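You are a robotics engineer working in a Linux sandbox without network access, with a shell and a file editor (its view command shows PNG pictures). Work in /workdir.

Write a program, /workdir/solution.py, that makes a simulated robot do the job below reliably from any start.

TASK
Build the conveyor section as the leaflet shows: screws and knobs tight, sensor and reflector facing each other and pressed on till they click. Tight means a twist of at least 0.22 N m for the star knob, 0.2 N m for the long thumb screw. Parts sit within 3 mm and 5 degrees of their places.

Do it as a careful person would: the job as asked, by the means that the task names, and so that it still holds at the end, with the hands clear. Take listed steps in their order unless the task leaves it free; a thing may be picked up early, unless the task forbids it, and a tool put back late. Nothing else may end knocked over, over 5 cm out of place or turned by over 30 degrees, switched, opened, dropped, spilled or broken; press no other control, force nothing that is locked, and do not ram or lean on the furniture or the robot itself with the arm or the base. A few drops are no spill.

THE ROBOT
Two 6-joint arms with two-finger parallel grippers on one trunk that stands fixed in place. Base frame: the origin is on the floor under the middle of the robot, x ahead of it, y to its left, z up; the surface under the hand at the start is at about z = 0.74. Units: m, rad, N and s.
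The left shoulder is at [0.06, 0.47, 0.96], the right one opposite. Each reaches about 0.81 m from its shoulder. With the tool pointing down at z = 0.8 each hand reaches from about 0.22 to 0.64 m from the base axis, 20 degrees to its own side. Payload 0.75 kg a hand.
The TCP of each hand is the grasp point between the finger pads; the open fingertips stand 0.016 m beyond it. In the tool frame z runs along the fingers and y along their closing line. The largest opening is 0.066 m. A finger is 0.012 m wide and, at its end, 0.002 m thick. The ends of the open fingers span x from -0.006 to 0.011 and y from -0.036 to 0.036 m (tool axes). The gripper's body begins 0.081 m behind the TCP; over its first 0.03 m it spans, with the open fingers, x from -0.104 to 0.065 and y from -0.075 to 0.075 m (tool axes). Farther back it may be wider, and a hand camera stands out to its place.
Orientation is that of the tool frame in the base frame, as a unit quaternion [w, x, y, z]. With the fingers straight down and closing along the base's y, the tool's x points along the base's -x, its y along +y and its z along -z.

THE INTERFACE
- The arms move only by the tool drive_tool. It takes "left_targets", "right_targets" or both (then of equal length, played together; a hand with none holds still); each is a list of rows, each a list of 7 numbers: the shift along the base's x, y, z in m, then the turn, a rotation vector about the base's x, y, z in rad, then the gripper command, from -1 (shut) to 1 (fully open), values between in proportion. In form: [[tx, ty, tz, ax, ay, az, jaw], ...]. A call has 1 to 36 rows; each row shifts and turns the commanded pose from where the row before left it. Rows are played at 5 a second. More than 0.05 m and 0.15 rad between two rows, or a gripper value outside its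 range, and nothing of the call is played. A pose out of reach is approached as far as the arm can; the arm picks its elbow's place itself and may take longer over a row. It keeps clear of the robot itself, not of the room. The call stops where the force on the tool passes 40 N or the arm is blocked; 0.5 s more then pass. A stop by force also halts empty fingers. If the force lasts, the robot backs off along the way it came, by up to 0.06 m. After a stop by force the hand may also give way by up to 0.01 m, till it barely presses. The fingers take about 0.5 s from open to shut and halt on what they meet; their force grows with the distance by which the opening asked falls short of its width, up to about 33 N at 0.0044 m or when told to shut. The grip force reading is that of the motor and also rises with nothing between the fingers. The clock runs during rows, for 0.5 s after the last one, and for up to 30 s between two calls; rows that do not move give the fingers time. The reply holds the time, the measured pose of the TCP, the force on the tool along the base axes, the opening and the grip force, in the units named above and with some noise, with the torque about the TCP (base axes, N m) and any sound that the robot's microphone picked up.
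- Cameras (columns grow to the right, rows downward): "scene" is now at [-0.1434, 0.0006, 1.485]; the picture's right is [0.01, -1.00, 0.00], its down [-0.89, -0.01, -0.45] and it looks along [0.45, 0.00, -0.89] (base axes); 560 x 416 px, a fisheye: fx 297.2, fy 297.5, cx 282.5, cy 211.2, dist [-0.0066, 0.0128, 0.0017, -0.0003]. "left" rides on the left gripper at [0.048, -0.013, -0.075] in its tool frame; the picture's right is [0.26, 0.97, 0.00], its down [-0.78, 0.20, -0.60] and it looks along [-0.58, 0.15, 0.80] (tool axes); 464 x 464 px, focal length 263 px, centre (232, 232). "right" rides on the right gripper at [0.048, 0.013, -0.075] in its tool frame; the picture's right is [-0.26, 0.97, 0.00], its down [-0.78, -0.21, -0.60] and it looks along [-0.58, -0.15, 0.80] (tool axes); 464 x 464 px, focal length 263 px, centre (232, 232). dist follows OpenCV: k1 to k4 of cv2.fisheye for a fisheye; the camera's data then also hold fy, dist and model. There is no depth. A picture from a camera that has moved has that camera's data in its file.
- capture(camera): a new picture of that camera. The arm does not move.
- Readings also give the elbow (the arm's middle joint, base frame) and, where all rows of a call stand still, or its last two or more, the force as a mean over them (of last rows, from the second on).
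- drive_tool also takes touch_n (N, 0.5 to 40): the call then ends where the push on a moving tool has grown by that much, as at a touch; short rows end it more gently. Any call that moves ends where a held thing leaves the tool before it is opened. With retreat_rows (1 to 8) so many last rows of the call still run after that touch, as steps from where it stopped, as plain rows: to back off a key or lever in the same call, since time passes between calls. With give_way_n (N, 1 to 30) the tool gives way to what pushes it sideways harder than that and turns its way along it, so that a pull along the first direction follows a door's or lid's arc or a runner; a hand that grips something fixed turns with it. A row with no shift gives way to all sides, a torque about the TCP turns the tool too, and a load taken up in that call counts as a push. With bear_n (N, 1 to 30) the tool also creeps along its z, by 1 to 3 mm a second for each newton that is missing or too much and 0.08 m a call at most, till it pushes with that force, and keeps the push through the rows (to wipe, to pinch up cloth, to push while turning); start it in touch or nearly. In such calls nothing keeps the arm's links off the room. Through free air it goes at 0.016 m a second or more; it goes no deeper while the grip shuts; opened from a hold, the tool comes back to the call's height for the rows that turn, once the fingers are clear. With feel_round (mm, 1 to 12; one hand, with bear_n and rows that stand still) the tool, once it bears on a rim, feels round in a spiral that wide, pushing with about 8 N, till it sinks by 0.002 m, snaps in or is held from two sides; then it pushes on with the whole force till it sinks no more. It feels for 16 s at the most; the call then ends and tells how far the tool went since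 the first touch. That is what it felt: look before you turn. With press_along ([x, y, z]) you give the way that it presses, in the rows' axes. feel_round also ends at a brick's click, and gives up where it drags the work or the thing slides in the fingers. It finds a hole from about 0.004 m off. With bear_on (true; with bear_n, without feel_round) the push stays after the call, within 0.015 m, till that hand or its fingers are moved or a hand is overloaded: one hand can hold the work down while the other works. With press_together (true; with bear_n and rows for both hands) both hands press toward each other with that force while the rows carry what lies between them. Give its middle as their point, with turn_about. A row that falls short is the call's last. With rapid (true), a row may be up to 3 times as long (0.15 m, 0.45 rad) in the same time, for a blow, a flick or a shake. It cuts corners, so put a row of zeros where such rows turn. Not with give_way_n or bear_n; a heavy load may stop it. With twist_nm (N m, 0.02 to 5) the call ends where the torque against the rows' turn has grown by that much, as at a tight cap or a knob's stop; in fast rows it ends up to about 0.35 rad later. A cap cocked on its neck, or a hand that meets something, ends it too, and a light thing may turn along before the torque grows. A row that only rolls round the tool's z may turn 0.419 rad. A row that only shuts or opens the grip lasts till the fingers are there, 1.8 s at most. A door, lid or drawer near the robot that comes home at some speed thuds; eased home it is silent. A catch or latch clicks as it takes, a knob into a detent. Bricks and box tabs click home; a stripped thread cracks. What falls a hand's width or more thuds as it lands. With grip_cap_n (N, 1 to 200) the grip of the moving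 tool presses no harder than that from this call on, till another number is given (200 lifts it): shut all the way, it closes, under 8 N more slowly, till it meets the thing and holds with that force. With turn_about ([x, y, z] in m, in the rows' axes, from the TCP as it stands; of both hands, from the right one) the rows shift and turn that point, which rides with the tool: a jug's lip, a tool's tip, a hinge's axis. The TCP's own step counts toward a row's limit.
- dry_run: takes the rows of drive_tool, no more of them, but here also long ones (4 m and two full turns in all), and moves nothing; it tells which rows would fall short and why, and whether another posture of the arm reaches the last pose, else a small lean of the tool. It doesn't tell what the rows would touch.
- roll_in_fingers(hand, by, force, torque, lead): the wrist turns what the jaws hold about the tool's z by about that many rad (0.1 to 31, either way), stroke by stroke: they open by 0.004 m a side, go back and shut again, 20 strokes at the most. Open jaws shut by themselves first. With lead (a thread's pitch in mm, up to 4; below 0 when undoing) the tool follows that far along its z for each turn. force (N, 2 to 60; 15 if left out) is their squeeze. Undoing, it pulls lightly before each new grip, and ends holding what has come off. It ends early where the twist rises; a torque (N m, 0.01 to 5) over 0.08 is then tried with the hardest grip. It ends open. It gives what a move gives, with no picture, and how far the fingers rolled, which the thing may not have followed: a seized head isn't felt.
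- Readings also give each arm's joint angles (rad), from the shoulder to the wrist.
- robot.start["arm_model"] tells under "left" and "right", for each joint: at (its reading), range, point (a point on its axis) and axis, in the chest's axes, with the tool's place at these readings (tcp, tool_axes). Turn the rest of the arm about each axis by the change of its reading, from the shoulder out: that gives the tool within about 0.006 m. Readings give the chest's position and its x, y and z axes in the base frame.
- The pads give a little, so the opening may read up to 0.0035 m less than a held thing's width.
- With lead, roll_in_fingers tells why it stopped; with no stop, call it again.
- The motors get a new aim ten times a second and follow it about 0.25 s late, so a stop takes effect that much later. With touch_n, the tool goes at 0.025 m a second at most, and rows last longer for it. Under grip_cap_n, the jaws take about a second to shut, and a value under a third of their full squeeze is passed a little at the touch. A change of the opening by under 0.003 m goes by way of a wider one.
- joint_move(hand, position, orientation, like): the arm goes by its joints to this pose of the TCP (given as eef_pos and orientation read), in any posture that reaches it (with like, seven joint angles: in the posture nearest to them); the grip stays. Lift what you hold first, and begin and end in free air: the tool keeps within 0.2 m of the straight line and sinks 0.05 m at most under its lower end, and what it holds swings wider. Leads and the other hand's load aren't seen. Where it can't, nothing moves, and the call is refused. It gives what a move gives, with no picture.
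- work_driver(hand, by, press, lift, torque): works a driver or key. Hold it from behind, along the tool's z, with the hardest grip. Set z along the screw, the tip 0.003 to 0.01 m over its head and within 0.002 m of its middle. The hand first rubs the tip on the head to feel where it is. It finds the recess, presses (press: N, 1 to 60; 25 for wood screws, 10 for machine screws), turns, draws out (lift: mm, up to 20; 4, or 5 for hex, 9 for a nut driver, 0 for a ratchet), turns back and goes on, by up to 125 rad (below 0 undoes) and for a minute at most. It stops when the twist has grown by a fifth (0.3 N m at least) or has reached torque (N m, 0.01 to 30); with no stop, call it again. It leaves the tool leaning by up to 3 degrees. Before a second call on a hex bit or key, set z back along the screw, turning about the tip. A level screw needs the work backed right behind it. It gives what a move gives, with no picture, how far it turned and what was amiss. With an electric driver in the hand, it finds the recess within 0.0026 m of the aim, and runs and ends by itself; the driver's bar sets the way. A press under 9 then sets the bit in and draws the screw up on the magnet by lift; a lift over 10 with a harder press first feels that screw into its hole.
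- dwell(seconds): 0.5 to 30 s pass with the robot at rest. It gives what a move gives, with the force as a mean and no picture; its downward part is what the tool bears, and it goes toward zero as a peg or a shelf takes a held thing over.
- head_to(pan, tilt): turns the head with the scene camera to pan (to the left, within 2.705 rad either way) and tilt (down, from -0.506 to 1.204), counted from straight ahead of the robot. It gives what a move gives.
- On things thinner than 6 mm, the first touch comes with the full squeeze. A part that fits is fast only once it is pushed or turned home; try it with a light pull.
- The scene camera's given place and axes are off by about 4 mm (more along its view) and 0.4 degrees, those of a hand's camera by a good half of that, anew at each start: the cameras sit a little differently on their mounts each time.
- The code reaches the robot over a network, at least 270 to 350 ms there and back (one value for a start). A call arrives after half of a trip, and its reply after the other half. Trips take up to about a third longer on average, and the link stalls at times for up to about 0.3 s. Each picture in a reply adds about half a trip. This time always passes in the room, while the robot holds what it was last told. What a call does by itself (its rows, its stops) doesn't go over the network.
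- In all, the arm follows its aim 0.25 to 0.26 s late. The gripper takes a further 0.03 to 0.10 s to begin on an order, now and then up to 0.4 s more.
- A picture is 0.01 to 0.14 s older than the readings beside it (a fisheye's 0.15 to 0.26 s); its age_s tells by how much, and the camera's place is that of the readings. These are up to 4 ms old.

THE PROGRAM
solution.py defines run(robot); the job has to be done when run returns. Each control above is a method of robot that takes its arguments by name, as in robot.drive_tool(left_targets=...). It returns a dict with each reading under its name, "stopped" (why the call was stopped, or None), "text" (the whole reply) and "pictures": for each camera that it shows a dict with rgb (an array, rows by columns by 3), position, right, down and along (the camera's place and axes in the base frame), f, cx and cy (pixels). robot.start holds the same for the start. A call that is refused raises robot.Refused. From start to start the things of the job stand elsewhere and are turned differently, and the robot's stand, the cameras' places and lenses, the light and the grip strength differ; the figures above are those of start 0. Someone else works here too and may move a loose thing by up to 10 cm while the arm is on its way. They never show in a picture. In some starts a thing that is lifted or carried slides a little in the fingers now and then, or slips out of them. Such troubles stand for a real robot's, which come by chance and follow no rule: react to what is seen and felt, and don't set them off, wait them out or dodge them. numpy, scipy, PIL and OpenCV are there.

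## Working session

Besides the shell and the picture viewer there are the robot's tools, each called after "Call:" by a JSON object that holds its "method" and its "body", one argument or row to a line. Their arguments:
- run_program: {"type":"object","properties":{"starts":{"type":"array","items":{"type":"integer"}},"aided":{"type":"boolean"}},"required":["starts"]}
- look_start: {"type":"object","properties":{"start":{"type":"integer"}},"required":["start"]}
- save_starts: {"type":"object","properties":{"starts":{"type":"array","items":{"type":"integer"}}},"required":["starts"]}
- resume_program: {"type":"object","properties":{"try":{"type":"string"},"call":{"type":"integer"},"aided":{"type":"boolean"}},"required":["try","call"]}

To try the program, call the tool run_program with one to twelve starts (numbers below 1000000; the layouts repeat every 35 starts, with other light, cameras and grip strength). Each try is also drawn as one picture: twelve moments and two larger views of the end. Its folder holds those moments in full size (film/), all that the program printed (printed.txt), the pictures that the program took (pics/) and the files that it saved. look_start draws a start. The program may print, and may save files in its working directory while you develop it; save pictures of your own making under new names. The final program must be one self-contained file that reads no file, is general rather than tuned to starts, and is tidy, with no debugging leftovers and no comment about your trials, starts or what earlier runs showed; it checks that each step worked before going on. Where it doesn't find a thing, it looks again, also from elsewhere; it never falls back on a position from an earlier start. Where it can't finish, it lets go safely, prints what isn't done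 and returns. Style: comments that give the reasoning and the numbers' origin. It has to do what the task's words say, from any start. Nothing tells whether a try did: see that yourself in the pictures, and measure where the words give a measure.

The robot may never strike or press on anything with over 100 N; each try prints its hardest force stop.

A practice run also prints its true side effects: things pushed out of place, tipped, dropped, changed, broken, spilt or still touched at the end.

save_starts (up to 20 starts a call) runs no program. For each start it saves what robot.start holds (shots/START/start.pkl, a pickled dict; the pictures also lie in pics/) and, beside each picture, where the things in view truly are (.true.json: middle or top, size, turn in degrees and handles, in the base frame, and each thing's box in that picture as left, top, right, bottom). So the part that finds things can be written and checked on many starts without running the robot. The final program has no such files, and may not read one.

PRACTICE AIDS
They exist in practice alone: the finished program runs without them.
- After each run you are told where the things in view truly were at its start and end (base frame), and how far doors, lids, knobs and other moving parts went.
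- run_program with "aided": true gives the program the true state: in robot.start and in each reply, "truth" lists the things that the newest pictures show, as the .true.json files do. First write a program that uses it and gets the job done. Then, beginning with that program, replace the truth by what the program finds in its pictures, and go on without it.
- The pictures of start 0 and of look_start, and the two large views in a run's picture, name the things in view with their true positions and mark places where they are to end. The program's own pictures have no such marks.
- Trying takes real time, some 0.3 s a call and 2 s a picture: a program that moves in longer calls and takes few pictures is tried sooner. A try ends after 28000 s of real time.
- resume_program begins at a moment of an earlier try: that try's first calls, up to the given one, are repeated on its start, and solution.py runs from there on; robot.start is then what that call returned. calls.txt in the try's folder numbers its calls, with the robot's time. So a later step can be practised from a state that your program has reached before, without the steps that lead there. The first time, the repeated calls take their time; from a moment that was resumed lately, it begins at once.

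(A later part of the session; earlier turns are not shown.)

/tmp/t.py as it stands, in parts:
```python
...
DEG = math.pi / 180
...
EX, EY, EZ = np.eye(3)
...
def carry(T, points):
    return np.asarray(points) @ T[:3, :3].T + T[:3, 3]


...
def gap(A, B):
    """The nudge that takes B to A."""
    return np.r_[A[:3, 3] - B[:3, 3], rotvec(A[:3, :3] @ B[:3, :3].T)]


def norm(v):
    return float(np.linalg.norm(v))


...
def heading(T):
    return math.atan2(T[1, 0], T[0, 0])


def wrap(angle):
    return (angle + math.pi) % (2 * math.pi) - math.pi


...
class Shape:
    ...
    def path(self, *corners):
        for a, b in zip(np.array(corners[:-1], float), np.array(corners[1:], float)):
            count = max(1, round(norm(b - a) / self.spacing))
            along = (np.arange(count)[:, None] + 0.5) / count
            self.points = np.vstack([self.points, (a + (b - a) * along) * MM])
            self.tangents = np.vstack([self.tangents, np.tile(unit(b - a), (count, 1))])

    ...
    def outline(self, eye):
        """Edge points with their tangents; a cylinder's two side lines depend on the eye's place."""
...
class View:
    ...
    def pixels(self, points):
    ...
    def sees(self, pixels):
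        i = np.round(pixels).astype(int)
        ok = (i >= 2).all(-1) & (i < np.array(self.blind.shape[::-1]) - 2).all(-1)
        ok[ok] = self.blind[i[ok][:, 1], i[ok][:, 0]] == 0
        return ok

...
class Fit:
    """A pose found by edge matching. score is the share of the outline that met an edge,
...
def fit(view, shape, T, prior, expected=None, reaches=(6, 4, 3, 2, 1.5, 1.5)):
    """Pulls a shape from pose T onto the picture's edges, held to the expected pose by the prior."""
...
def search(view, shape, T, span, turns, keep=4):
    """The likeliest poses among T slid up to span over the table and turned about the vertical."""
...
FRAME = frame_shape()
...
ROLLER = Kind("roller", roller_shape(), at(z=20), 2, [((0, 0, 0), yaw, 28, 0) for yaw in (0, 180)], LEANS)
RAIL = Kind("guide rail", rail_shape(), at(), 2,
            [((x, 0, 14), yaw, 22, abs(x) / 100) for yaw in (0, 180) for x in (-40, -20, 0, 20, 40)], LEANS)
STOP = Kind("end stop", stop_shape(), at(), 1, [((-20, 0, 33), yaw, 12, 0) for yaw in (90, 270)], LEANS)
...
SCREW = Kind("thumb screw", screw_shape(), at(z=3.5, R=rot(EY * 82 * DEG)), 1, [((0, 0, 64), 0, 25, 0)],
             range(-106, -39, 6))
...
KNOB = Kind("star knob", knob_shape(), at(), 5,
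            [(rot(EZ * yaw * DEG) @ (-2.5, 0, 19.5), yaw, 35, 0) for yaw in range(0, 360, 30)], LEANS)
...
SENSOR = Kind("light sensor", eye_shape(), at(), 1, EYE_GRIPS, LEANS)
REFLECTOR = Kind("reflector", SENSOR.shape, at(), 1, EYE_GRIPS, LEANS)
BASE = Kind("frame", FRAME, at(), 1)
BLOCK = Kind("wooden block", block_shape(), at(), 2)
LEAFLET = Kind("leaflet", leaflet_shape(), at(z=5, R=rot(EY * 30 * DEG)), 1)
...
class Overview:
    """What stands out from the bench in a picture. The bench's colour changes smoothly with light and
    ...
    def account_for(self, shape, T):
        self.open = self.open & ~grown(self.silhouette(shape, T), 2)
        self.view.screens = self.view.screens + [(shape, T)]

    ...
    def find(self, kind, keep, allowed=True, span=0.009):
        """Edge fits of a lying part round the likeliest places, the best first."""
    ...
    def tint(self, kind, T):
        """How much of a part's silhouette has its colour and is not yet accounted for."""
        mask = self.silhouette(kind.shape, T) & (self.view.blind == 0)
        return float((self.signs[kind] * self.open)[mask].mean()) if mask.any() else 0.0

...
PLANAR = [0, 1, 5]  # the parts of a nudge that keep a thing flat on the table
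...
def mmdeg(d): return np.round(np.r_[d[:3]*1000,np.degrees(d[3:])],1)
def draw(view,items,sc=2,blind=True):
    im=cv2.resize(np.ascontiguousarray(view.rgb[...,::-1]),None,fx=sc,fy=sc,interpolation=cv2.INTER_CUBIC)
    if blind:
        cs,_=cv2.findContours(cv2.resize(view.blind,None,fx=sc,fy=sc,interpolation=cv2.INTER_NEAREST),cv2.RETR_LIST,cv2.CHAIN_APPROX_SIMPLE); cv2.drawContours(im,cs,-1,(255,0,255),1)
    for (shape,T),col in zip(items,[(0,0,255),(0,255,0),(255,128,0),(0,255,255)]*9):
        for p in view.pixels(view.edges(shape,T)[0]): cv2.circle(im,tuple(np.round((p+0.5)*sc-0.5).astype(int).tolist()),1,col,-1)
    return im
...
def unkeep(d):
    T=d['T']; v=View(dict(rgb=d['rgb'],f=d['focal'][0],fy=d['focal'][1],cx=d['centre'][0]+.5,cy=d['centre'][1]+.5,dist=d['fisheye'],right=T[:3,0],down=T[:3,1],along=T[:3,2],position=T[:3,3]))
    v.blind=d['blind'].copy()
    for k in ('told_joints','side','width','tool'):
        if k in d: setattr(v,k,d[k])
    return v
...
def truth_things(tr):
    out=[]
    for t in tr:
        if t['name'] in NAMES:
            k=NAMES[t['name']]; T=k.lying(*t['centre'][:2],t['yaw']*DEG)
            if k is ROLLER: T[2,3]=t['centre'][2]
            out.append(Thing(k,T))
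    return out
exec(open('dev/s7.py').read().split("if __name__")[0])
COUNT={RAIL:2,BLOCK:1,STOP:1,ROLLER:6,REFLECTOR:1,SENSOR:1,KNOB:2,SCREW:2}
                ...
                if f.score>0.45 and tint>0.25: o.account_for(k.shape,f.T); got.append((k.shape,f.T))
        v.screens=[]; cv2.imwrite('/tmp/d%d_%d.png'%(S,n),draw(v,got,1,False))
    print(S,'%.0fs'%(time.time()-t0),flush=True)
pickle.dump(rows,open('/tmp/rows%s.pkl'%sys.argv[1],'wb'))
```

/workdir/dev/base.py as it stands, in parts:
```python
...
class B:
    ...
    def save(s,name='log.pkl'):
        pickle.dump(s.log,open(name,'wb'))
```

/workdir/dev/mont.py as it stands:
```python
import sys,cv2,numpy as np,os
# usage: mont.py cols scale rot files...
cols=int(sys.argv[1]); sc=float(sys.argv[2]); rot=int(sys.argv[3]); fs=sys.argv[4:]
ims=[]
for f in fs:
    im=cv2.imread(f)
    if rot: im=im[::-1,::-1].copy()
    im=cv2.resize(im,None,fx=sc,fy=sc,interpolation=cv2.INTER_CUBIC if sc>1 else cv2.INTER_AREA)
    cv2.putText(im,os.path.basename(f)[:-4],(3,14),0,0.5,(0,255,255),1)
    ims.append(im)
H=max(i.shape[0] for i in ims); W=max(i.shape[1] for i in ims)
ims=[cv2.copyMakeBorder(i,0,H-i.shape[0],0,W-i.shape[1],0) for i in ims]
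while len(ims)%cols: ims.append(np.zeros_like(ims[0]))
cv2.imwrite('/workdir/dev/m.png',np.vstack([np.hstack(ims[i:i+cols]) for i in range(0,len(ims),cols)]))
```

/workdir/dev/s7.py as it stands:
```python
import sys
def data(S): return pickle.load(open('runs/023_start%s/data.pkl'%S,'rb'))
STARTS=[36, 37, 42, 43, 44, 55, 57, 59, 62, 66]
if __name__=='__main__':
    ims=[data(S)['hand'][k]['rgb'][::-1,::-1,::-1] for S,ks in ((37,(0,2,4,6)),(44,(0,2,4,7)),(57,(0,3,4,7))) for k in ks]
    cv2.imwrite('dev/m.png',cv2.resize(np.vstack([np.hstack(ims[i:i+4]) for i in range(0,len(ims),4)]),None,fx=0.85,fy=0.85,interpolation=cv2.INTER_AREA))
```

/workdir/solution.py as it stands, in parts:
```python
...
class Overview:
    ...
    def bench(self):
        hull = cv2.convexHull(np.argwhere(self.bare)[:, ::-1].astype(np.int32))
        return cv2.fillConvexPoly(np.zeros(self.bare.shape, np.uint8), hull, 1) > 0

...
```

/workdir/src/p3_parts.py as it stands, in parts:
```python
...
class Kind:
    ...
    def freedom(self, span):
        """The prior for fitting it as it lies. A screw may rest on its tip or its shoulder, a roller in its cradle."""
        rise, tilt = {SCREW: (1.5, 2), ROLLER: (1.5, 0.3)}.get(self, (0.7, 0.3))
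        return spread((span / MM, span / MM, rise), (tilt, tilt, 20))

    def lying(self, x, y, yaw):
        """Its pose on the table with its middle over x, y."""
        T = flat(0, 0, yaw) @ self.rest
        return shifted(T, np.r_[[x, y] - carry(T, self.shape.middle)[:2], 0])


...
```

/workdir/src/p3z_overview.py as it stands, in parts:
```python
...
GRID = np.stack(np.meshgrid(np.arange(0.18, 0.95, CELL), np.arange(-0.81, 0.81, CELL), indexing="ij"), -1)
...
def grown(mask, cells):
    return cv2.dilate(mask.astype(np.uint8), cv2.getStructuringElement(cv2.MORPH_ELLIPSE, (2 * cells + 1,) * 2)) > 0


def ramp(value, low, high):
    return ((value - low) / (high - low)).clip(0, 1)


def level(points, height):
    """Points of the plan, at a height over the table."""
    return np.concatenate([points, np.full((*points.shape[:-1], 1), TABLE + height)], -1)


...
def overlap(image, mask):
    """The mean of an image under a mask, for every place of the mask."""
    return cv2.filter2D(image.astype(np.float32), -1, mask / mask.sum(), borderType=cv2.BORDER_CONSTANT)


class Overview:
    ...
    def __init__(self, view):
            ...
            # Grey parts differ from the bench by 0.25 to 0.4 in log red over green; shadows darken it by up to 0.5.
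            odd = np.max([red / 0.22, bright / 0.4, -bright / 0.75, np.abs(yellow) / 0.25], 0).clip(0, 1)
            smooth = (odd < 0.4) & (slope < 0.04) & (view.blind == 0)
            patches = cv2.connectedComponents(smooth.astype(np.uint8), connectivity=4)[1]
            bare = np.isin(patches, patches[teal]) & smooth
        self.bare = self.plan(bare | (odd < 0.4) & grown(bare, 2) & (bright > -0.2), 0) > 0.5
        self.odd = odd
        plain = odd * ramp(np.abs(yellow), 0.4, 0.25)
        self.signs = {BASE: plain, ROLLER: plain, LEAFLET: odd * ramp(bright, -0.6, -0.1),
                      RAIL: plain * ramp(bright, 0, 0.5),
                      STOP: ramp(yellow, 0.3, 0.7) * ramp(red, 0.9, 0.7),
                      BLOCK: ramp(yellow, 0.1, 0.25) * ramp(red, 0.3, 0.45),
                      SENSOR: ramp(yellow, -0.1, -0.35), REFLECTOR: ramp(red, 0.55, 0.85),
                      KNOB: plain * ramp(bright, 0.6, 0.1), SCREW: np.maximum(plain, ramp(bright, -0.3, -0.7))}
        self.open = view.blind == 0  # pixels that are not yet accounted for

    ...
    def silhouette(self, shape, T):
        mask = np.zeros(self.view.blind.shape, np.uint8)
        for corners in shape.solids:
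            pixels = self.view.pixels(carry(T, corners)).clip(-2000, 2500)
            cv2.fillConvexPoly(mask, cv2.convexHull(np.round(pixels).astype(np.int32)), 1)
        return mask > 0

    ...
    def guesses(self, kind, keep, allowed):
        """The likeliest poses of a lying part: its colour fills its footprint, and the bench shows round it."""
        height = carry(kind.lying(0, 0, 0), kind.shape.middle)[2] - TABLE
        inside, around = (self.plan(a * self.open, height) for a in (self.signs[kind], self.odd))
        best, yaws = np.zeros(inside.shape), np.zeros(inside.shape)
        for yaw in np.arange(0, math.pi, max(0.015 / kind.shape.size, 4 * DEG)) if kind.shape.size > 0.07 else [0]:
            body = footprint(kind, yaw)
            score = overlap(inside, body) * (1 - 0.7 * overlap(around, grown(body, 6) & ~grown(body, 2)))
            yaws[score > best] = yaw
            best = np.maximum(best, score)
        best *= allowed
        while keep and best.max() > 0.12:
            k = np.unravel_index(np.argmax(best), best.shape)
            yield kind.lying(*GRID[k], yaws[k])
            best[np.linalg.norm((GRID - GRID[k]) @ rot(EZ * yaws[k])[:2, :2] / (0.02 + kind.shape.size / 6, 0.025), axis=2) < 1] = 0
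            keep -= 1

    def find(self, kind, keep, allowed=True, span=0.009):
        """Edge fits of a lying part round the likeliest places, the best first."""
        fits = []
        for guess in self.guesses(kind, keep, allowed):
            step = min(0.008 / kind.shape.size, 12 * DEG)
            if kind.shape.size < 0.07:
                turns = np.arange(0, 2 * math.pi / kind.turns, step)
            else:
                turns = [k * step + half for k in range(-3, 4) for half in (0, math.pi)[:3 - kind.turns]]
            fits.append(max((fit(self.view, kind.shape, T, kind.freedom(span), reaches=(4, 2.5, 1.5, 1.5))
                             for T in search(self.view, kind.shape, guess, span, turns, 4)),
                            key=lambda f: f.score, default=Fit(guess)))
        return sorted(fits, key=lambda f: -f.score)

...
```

View /workdir/dev/m.png

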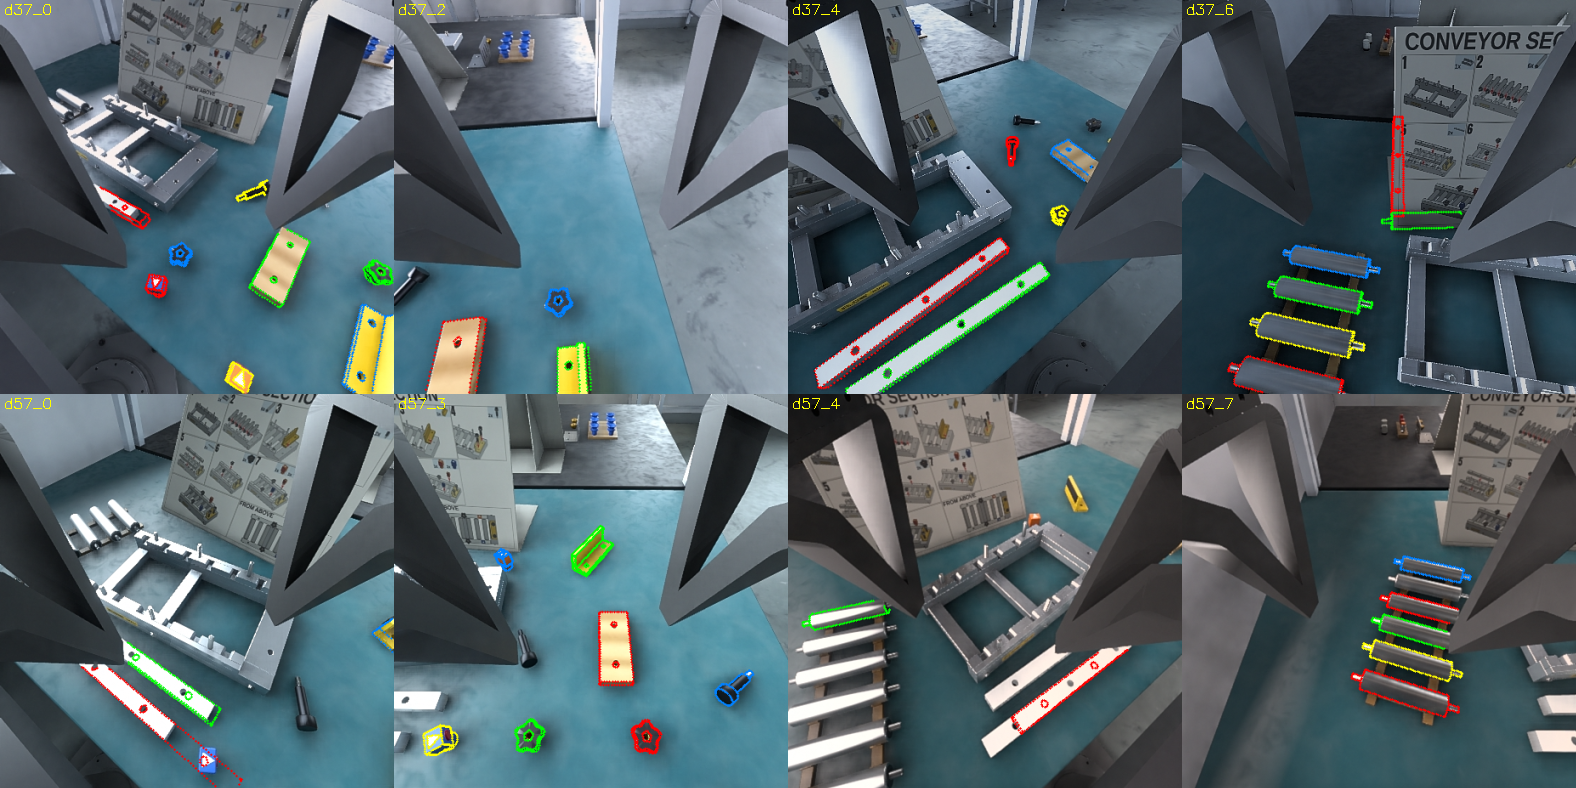

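```bash
cd /workdir; cat > dev/s9.py <<'E'
exec(open('dev/s7.py').read().split("if __name__")[0])
COUNT={RAIL:2,BLOCK:1,STOP:1,REFLECTOR:1,SENSOR:1,ROLLER:6,SCREW:2,KNOB:2}
for S in map(int,sys.argv[1:]):
    d=data(S); tt=truth_things(d['truth']); t0=time.time(); v=unkeep(d['scene']); o=Overview(v); got=[]
    hull=cv2.convexHull(np.argwhere(o.bare)[:, ::-1].astype(np.int32)); bench=cv2.fillConvexPoly(np.zeros(o.bare.shape, np.uint8), hull, 1) > 0
    fs=o.find(BASE,4,bench,0.025); line='%d F %.2f %s'%(S,fs[0].score,mmdeg(gap(fs[0].T,d['frame']))[PLANAR]); o.account_for(FRAME,fs[0].T); got.append((FRAME,fs[0].T))
    fs=o.find(LEAFLET,3,bench,0.05); line+=' L %.2f'%fs[0].score; o.account_for(LEAFLET.shape,fs[0].T); got.append((LEAFLET.shape,fs[0].T))
    for k,c in COUNT.items():
        for i in range(c):
            fs=o.find(k,3,bench)
            if not fs: line+=' | no '+k.name; continue
            f=max(fs,key=lambda f:f.score*o.tint(k,f.T)); tint=o.tint(k,f.T); o.account_for(k.shape,f.T); got.append((k.shape,f.T))
            if k is BLOCK: continue
            cen=carry(f.T,k.shape.middle); ds=[(norm((x.centre-cen)[:2]),abs(wrap(2*(heading(x.T)-heading(f.T)))/2)) for x in tt if x.kind is k]; e,a=min(ds) if ds else (9,0)
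            if e>0.02 or (k in(RAIL,ROLLER) and a>0.1): line+=' | %s %.2f %.2f d%.0f'%(k.name[-5:],f.score,tint,e*1000)
    v.screens=[]; cv2.imwrite('/tmp/s%d.png'%S,draw(v,got,2,False)[170:620,130:1000])
    print(line,'%.0fs'%(time.time()-t0),flush=True)
E
cat src/p*.py dev/dbg.py dev/s9.py > /tmp/t.py; export OMP_NUM_THREADS=1; (timeout 280 python3 /tmp/t.py 36 37 42 43 44 &  timeout 280 python3 /tmp/t.py 55 57 59 62 66; wait); python3 dev/mont.py 2 0.9 0 /tmp/s{36,43,44,57,62,66}.png
```

```text
36 F 0.63 [-6.7  5.9 -0.7] L 0.40 | oller 0.40 0.98 d472 | oller 0.41 0.90 d890 | oller 0.30 0.88 d673 | oller 0.36 0.61 d582 10s
55 F 0.55 [-1.  -4.8 -0.2] L 0.17 | oller 0.32 0.99 d391 | screw 0.43 0.88 d765 11s
37 F 0.19 [-225.    15.9 -179.6] L 0.21 |  rail 0.21 0.90 d743 |  rail 0.38 0.91 d78 | oller 0.38 0.93 d690 | screw 0.50 0.82 d21 | screw 0.51 0.73 d21 |  knob 0.48 0.76 d20 10s
57 F 0.62 [-3.8 -5.4  0.6] L 0.41 | oller 0.36 0.84 d478 | oller 0.42 0.68 d21 | oller 0.50 0.51 d22 | oller 0.42 0.42 d154 11s
42 F 0.57 [-2.4  7.5 -0.5] L 0.53 10s
59 F 0.57 [ 4.4  0.7 -0.3] L 0.43 | no end stop | no reflector | oller 0.32 0.69 d8 | oller 0.22 0.92 d390 | oller 0.44 0.82 d722 | oller 0.52 0.47 d696 | oller 0.20 0.96 d552 | oller 0.22 0.87 d968 10s
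43 F 0.31 [-141.6    4.5   -0.1] L 0.35 |  rail 0.35 0.86 d480 | no reflector | oller 0.29 0.89 d334 | oller 0.32 0.97 d249 | oller 0.39 1.00 d370 | oller 0.42 0.93 d156 9s
62 F 0.29 [-65.1 -56.8  86.5] L 0.39 |  rail 0.37 0.37 d328 | oller 0.58 0.90 d269 | oller 0.44 0.95 d678 | oller 0.38 0.55 d803 | oller 0.37 0.84 d957 | oller 0.45 0.63 d439 | oller 0.53 0.60 d535 | screw 0.32 0.67 d329 10s
44 F 0.65 [-2.  -6.2 -0.6] L 0.41 | no reflector | oller 0.34 0.96 d603 | oller 0.43 0.80 d512 | oller 0.38 0.75 d352 | oller 0.43 0.56 d731 | oller 0.36 0.56 d932 9s
66 F 0.64 [-5.5 -0.   0.2] L 0.25 | oller 0.38 0.96 d390 | oller 0.37 0.51 d901 | oller 0.34 0.85 d324 | oller 0.31 0.73 d426 | oller 0.34 0.83 d399 | oller 0.37 0.96 d706 9s
```

View /workdir/dev/m.png

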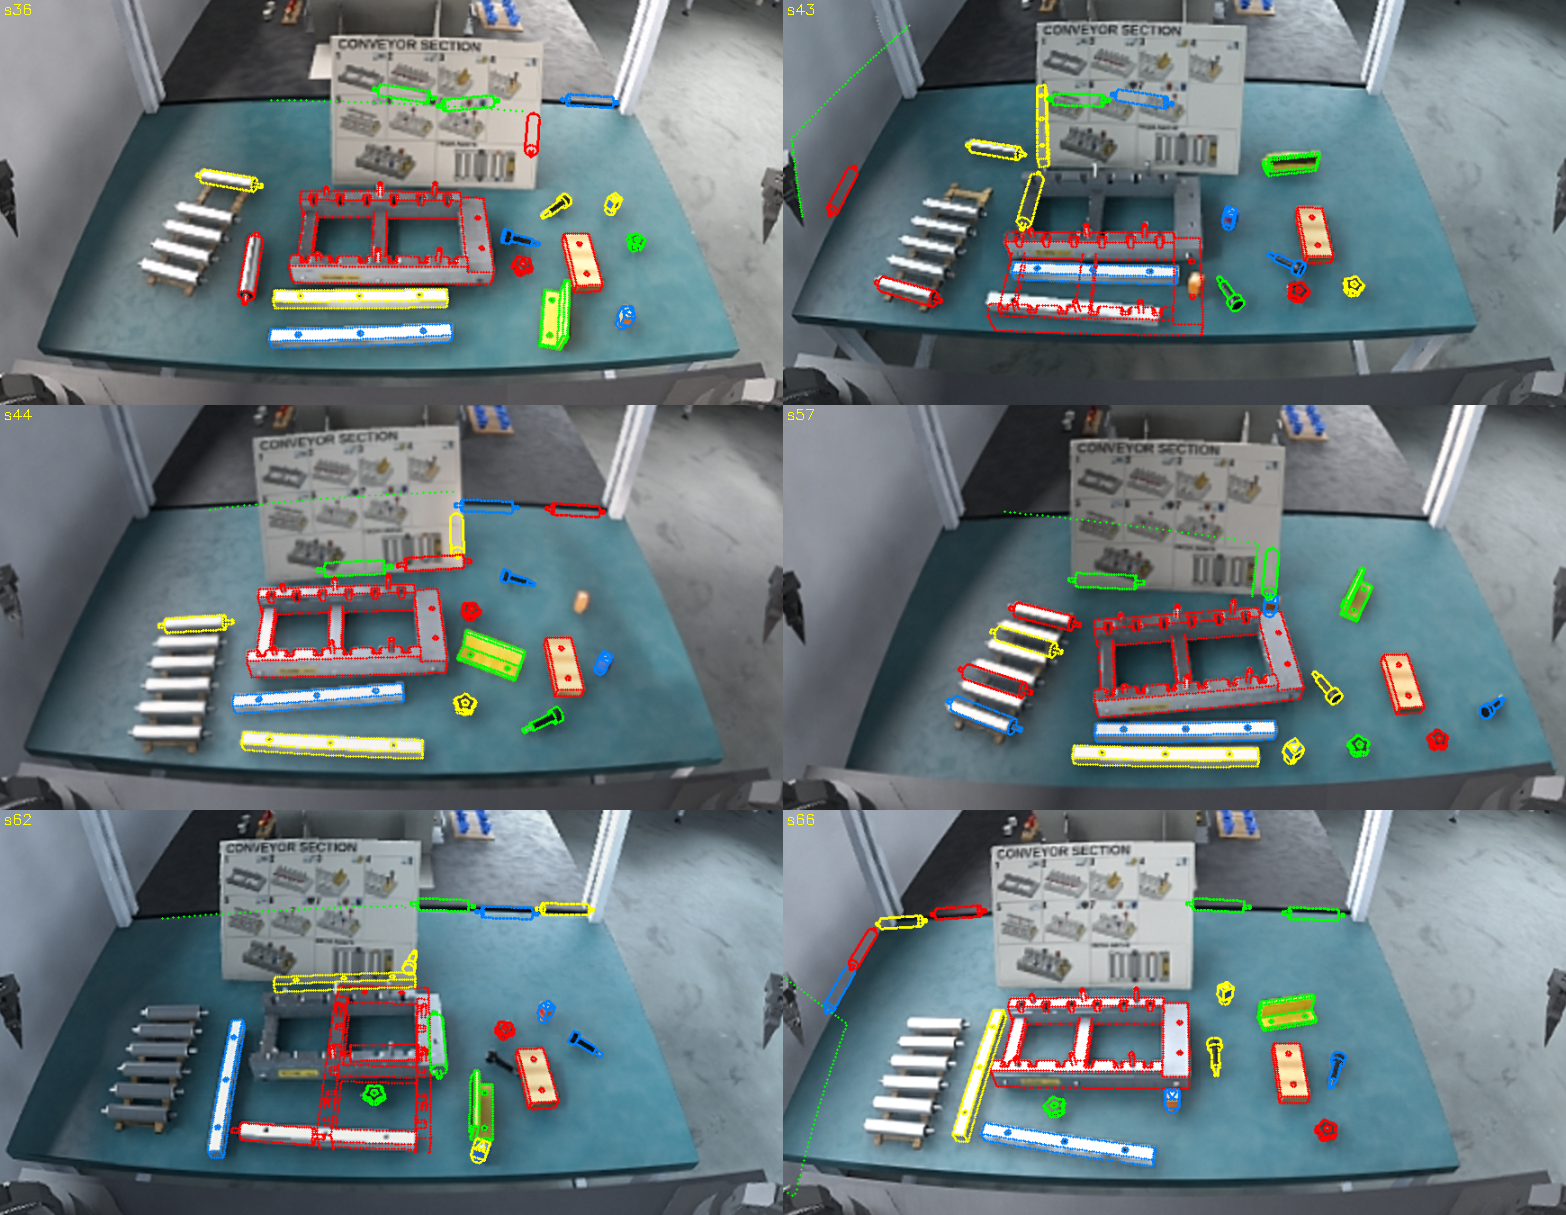

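```bash
cd /workdir; python3 - <<'E'
s=open('/workdir/src/p3z_overview.py').read()
a=s.index("        self.signs = {"); b=s.index("        self.open = ")
s=s[:a]+'''        warm = ramp(yellow, 0.1, 0.25)  # strong light washes the colours out, so these are lenient
        self.signs = {BASE: odd, LEAFLET: odd, ROLLER: plain, RAIL: plain * ramp(bright, -0.2, 0.4),
                      STOP: odd * (0.4 + 0.3 * warm + 0.3 * ramp(yellow, 0.4, 0.7)), BLOCK: warm * ramp(red, 0.3, 0.45),
                      SENSOR: ramp(yellow, -0.08, -0.3), REFLECTOR: warm * ramp(red, 0.35, 0.7),
                      KNOB: plain * ramp(bright, 0.7, 0.2), SCREW: np.maximum(plain, ramp(bright, -0.3, -0.7))}
'''+s[b:]
a=s.index("    def find(self")
s=s[:a]+'''    def find_large(self, kind, x, turns):
        """The frame or the leaflet, by its edges alone, anywhere near the middle of the bench."""
        starts = search(self.view, kind.shape, kind.lying(x, 0.03, 0), 0.24, np.array(turns) * DEG, 8)
        fits = [fit(self.view, kind.shape, T, kind.freedom(0.02), reaches=(4, 2.5, 1.5, 1.5)) for T in starts]
        return max(fits, key=lambda f: f.score * self.tint(kind, f.T), default=Fit(None))

    def find(self, kind, keep, allowed, span=0.012):
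        """Edge fits of a lying part round the likeliest places."""
        step = min(0.008 / kind.shape.size, 12 * DEG)
        if kind.shape.size < 0.07:
            turns = np.arange(0, 2 * math.pi / kind.turns, step)
        else:
            turns = [k * step + half for k in range(-3, 4) for half in (0, math.pi)[:3 - kind.turns]]
        for guess in self.guesses(kind, keep, allowed):
            yield max((fit(self.view, kind.shape, T, kind.freedom(span), reaches=(4, 2.5, 1.5, 1.5))
                       for T in search(self.view, kind.shape, guess, span, turns, 4)),
                      key=lambda f: f.score, default=Fit(guess))

    def tint(self, kind, T):
        """How much of a part's silhouette has its colour and is not yet accounted for."""
        mask = self.silhouette(kind.shape, T) & (self.view.blind == 0)
        return float((self.signs[kind] * self.open)[mask].mean()) if mask.any() else 0.0

    def in_view(self, kind, T):
        """The share of a part that is inside the picture and not behind the fingers."""
        return self.view.sees(self.view.pixels(carry(T, kind.shape.skin))).mean()
'''
s=s.replace("(1 - 0.7 * overlap(around, grown(body, 6) & ~grown(body, 2)))","(1 - 0.7 * overlap(around, grown(body, 4 if kind is ROLLER else 6) & ~grown(body, 1)))")
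open('/workdir/src/p3z_overview.py','w').write(s)
s=open('/workdir/src/p3_parts.py').read()
s=s.replace("ROLLER: (1.5, 0.3)}","ROLLER: (5, 0.3)}")
open('/workdir/src/p3_parts.py','w').write(s)
E
cat > dev/s8.py <<'E'
exec(open('dev/s7.py').read().split("if __name__")[0])
COUNT={RAIL:2,BLOCK:1,STOP:1,ROLLER:6,REFLECTOR:1,SENSOR:1,KNOB:2,SCREW:2}
rows=[]
for S in map(int,sys.argv[1:]):
    d=data(S); tt=truth_things(d['truth']); t0=time.time(); v=unkeep(d['scene']); o=Overview(v)
    lf=o.find_large(LEAFLET,0.77,range(-30,31,2)); o.account_for(LEAFLET.shape,lf.T); v.blind|=o.silhouette(LEAFLET.shape,lf.T)
    f=o.find_large(BASE,0.48,range(0,360,3)); line='%d L %.2f %s F %.2f %s %.0fs'%(S,lf.score,lf.T[:2,3],f.score,mmdeg(gap(f.T,d['frame']))[PLANAR],time.time()-t0)
    v.blind[:]=0; v.screens=[]; cv2.imwrite('/tmp/s%d.png'%S,draw(v,[(FRAME,f.T),(LEAFLET.shape,lf.T)],1,False)[85:310,65:500])
    for n,h in enumerate(d['hand']):
        v=unkeep(h); o=Overview(v); o.account_for(FRAME,d['frame']); o.account_for(LEAFLET.shape,lf.T); near=np.linalg.norm(level(GRID,0)-v.T[:3,3],axis=2)<0.5
        for k,c in COUNT.items():
            for f in o.find(k,c+2,near):
                if not f.count: continue
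                cen=carry(f.T,k.shape.middle); ds=[(norm((x.centre-cen)[:2]),abs(wrap(2*(heading(x.T)-heading(f.T)))/2)) for x in tt if x.kind is k]; e,a=min(ds) if ds else (0,0)
                rows.append((S,n,k.name,f.score,o.tint(k,f.T),o.in_view(k,f.T),e,norm(cen-v.T[:3,3]),cen,f.count/len(k.shape.outline(EZ)[0])))
    print(line,'%.0fs'%(time.time()-t0),flush=True)
pickle.dump(rows,open('/tmp/rows%s.pkl'%sys.argv[1],'wb'))
E
cat src/p*.py dev/dbg.py dev/s8.py > /tmp/t.py; export OMP_NUM_THREADS=1; (timeout 560 python3 /tmp/t.py 36 37 42 43 44 &  timeout 560 python3 /tmp/t.py 55 57 59 62 66; wait); python3 - <<'E'
import pickle,numpy as np
np.set_printoptions(precision=2,suppress=True,linewidth=200)
R=pickle.load(open('/tmp/rows36.pkl','rb'))+pickle.load(open('/tmp/rows55.pkl','rb'))
for k in sorted({r[2] for r in R}):
    rs=[r for r in R if r[2]==k and r[5]>0.97]
    T=np.array([r[3:5] for r in rs if r[6]<0.012]); F=sorted([r for r in rs if r[6]>=0.012 and r[4]>0.2],key=lambda r:-r[3])
    print(k,len(T),'score',np.percentile(T[:,0],[0,10,50]),'tint',np.percentile(T[:,1],[0,10,50]),'false',[(r[0],r[1],round(r[3],2),round(r[4],2),int(r[6]*1000)) for r in F[:5]])
E
```

```text
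36 L 0.74 [ 0.65 -0.09] F 0.63 [-6.7  5.9 -0.7] 15s 48s
55 L 0.74 [ 0.75 -0.05] F 0.55 [-1.  -4.7 -0.1] 15s 49s
57 L 0.73 [0.65 0.  ] F 0.62 [-3.8 -5.4  0.6] 16s 49s
37 L 0.76 [0.66 0.17] F 0.58 [-14.5   1.5  -0.2] 17s 50s
59 L 0.70 [0.71 0.08] F 0.57 [ 4.4  0.7 -0.3] 15s 51s
42 L 0.65 [0.76 0.03] F 0.57 [-2.4  7.5 -0.5] 16s 52s
62 L 0.84 [0.69 0.16] F 0.60 [-2.4 -0.1 -0.4] 17s 54s
43 L 0.63 [0.7  0.08] F 0.55 [14.8  4.2 -0.1] 16s 53s
44 L 0.75 [0.7  0.06] F 0.66 [-2.  -6.2 -0.6] 15s 49s
66 L 0.85 [0.68 0.17] F 0.64 [-5.5 -0.   0.2] 16s 52s
end stop 24 score [0.17 0.46 0.71] tint [0.72 0.84 0.92] false [(55, 5, 0.56, 0.38, 633), (59, 6, 0.52, 0.38, 642), (59, 0, 0.51, 0.82, 15), (37, 3, 0.51, 0.79, 16), (43, 7, 0.51, 0.41, 689)]
guide rail 12 score [0.62 0.77 0.89] tint [0.93 0.95 0.98] false [(55, 4, 0.67, 0.75, 51), (36, 4, 0.66, 0.79, 51), (59, 4, 0.65, 0.88, 49), (43, 7, 0.6, 0.68, 100), (37, 7, 0.6, 0.65, 90)]
light sensor 29 score [0.3  0.42 0.59] tint [0.48 0.53 0.72] false []
reflector 26 score [0.3  0.57 0.66] tint [0.48 0.5  0.7 ] false [(42, 6, 0.62, 0.21, 698), (62, 6, 0.56, 0.37, 804), (37, 6, 0.53, 0.31, 672), (37, 1, 0.51, 0.79, 211), (59, 0, 0.5, 0.47, 243)]
roller 60 score [0.38 0.55 0.71] tint [0.8  0.85 0.99] false [(43, 0, 0.67, 0.98, 400), (62, 7, 0.66, 0.99, 149), (55, 4, 0.65, 0.98, 350), (43, 1, 0.64, 0.3, 526), (55, 4, 0.63, 0.96, 164)]
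star knob 34 score [0.34 0.4  0.54] tint [0.78 0.83 0.87] false [(55, 5, 0.39, 0.23, 581), (57, 7, 0.37, 0.85, 669), (43, 6, 0.36, 0.9, 661), (57, 7, 0.36, 0.73, 573), (36, 6, 0.34, 0.67, 567)]
thumb screw 27 score [0.31 0.37 0.54] tint [0.71 0.82 0.93] false [(44, 6, 0.5, 0.97, 639), (36, 6, 0.47, 1.0, 498), (55, 6, 0.46, 0.99, 704), (55, 6, 0.45, 0.97, 713), (44, 6, 0.45, 0.8, 618)]
wooden block 83 score [0.12 0.18 0.32] tint [0.12 0.15 0.55] false []
```

```bash
cd /workdir; python3 - <<'E'
s=open('/workdir/src/p3z_overview.py').read()
s+='''
    def spill(self, kind, T):
        """How much of the ring round a part's silhouette is neither bench nor accounted for."""
        mask = self.silhouette(kind.shape, T)
        ring = grown(mask, 6) & ~grown(mask, 2) & self.open
        return float(self.odd[ring].sum() / max(ring.sum(), 1))
'''
open('/workdir/src/p3z_overview.py','w').write(s)
E
cat > dev/s10.py <<'E'
exec(open('dev/s7.py').read().split("if __name__")[0])
COUNT={RAIL:2,STOP:1,BLOCK:1,ROLLER:6,SENSOR:1,REFLECTOR:1,SCREW:2,KNOB:2}
TINT={RAIL:.88,STOP:.7,BLOCK:.6,ROLLER:.75,SENSOR:.4,REFLECTOR:.4,SCREW:.65,KNOB:.7}
rows=[]
for S in map(int,sys.argv[1:]):
    d=data(S); tt=truth_things(d['truth']); t0=time.time(); v=unkeep(d['scene']); o=Overview(v)
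    fn='/tmp/lf%d.npy'%S
    if not os.path.exists(fn): np.save(fn,o.find_large(LEAFLET,0.77,range(-30,31,2)).T)
    LF=np.load(fn)
    for n,h in enumerate(d['hand']):
        v=unkeep(h); o=Overview(v); o.account_for(FRAME,d['frame']); o.account_for(LEAFLET.shape,LF); near=np.linalg.norm(level(GRID,0)-v.T[:3,3],axis=2)<0.48; got=[]
        for k,c in COUNT.items():
            for f in o.find(k,c+2,near):
                if not f.count: continue
                cen=carry(f.T,k.shape.middle); ds=[(norm((x.centre-cen)[:2]),abs(wrap(2*(heading(x.T)-heading(f.T)))/2)) for x in tt if x.kind is k]; e,a=min(ds) if ds else (0,0)
                r=(S,n,k.name,f.score,o.tint(k,f.T),o.in_view(k,f.T),e,o.spill(k,f.T),cen); rows.append(r)
                if f.score>0.4 and r[4]>TINT[k] and r[5]>0.97 and r[7]<0.6: o.account_for(k.shape,f.T); got.append((k.shape,f.T))
        v.screens=[]; cv2.imwrite('/tmp/d%d_%d.png'%(S,n),draw(v,got,1,False))
pickle.dump(rows,open('/tmp/rows%s.pkl'%sys.argv[1],'wb'))
E
cat > dev/s11.py <<'E'
import pickle,numpy as np
np.set_printoptions(precision=2,suppress=True,linewidth=200)
R=pickle.load(open('/tmp/rows36.pkl','rb'))+pickle.load(open('/tmp/rows55.pkl','rb'))
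TINT={'guide rail':.88,'end stop':.7,'wooden block':.6,'roller':.75,'light sensor':.4,'reflector':.4,'thumb screw':.65,'star knob':.7}
for k in TINT:
    rs=[r for r in R if r[2]==k and r[5]>0.97]
    T=np.array([(r[3],r[4],r[7]) for r in rs if r[6]<0.02 and r[4]>0.4]); F=sorted([r for r in rs if r[6]>=0.02 and r[4]>TINT[k] and r[7]<0.6],key=lambda r:-r[3])
    print(k,len(T),'sc',np.percentile(T[:,0],[0,10,50]),'tint',np.percentile(T[:,1],[0,10,50]),'spill',np.percentile(T[:,2],[50,90,100]),'false',[(r[0],r[1],round(r[3],2),round(r[4],2),round(r[7],2),int(r[6]*1000)) for r in F[:4]])
E
cat src/p*.py dev/dbg.py dev/s10.py > /tmp/t.py; export OMP_NUM_THREADS=1; (timeout 560 python3 /tmp/t.py 36 37 42 43 44 &  timeout 560 python3 /tmp/t.py 55 57 59 62 66; wait); python3 dev/s11.py
```

```text
guide rail 12 sc [0.62 0.77 0.89] tint [0.93 0.95 0.98] spill [0.09 0.11 0.14] false []
end stop 14 sc [0.29 0.37 0.73] tint [0.74 0.85 0.93] spill [0.1  0.31 0.52] false [(42, 2, 0.41, 0.72, 0.33, 140), (55, 1, 0.32, 0.82, 0.09, 26)]
wooden block 19 sc [0.14 0.25 0.6 ] tint [0.4  0.58 0.72] spill [0.12 0.24 0.56] false []
roller 62 sc [0.38 0.54 0.71] tint [0.8  0.84 0.99] spill [0.27 0.38 0.62] false [(43, 0, 0.67, 0.98, 0.29, 400), (55, 4, 0.63, 0.96, 0.18, 164), (55, 0, 0.61, 0.96, 0.19, 335), (62, 4, 0.61, 0.99, 0.23, 151)]
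light sensor 16 sc [0.45 0.53 0.61] tint [0.56 0.61 0.72] spill [0.07 0.09 0.1 ] false []
reflector 18 sc [0.55 0.58 0.67] tint [0.48 0.49 0.69] spill [0.13 0.21 0.27] false [(37, 1, 0.51, 0.79, 0.51, 211), (43, 6, 0.45, 0.54, 0.35, 470), (36, 6, 0.42, 0.46, 0.37, 847), (36, 6, 0.41, 0.4, 0.33, 765)]
thumb screw 28 sc [0.27 0.35 0.53] tint [0.66 0.77 0.93] spill [0.11 0.22 0.33] false [(43, 1, 0.44, 0.67, 0.28, 294), (37, 0, 0.4, 1.0, 0.47, 268), (55, 0, 0.39, 0.7, 0.43, 512), (44, 7, 0.37, 0.99, 0.48, 491)]
star knob 32 sc [0.34 0.4  0.54] tint [0.78 0.82 0.87] spill [0.06 0.09 0.31] false [(37, 2, 0.3, 0.76, 0.31, 212), (62, 3, 0.28, 0.73, 0.23, 151), (37, 0, 0.28, 0.72, 0.31, 180), (66, 3, 0.27, 0.73, 0.19, 159)]
```

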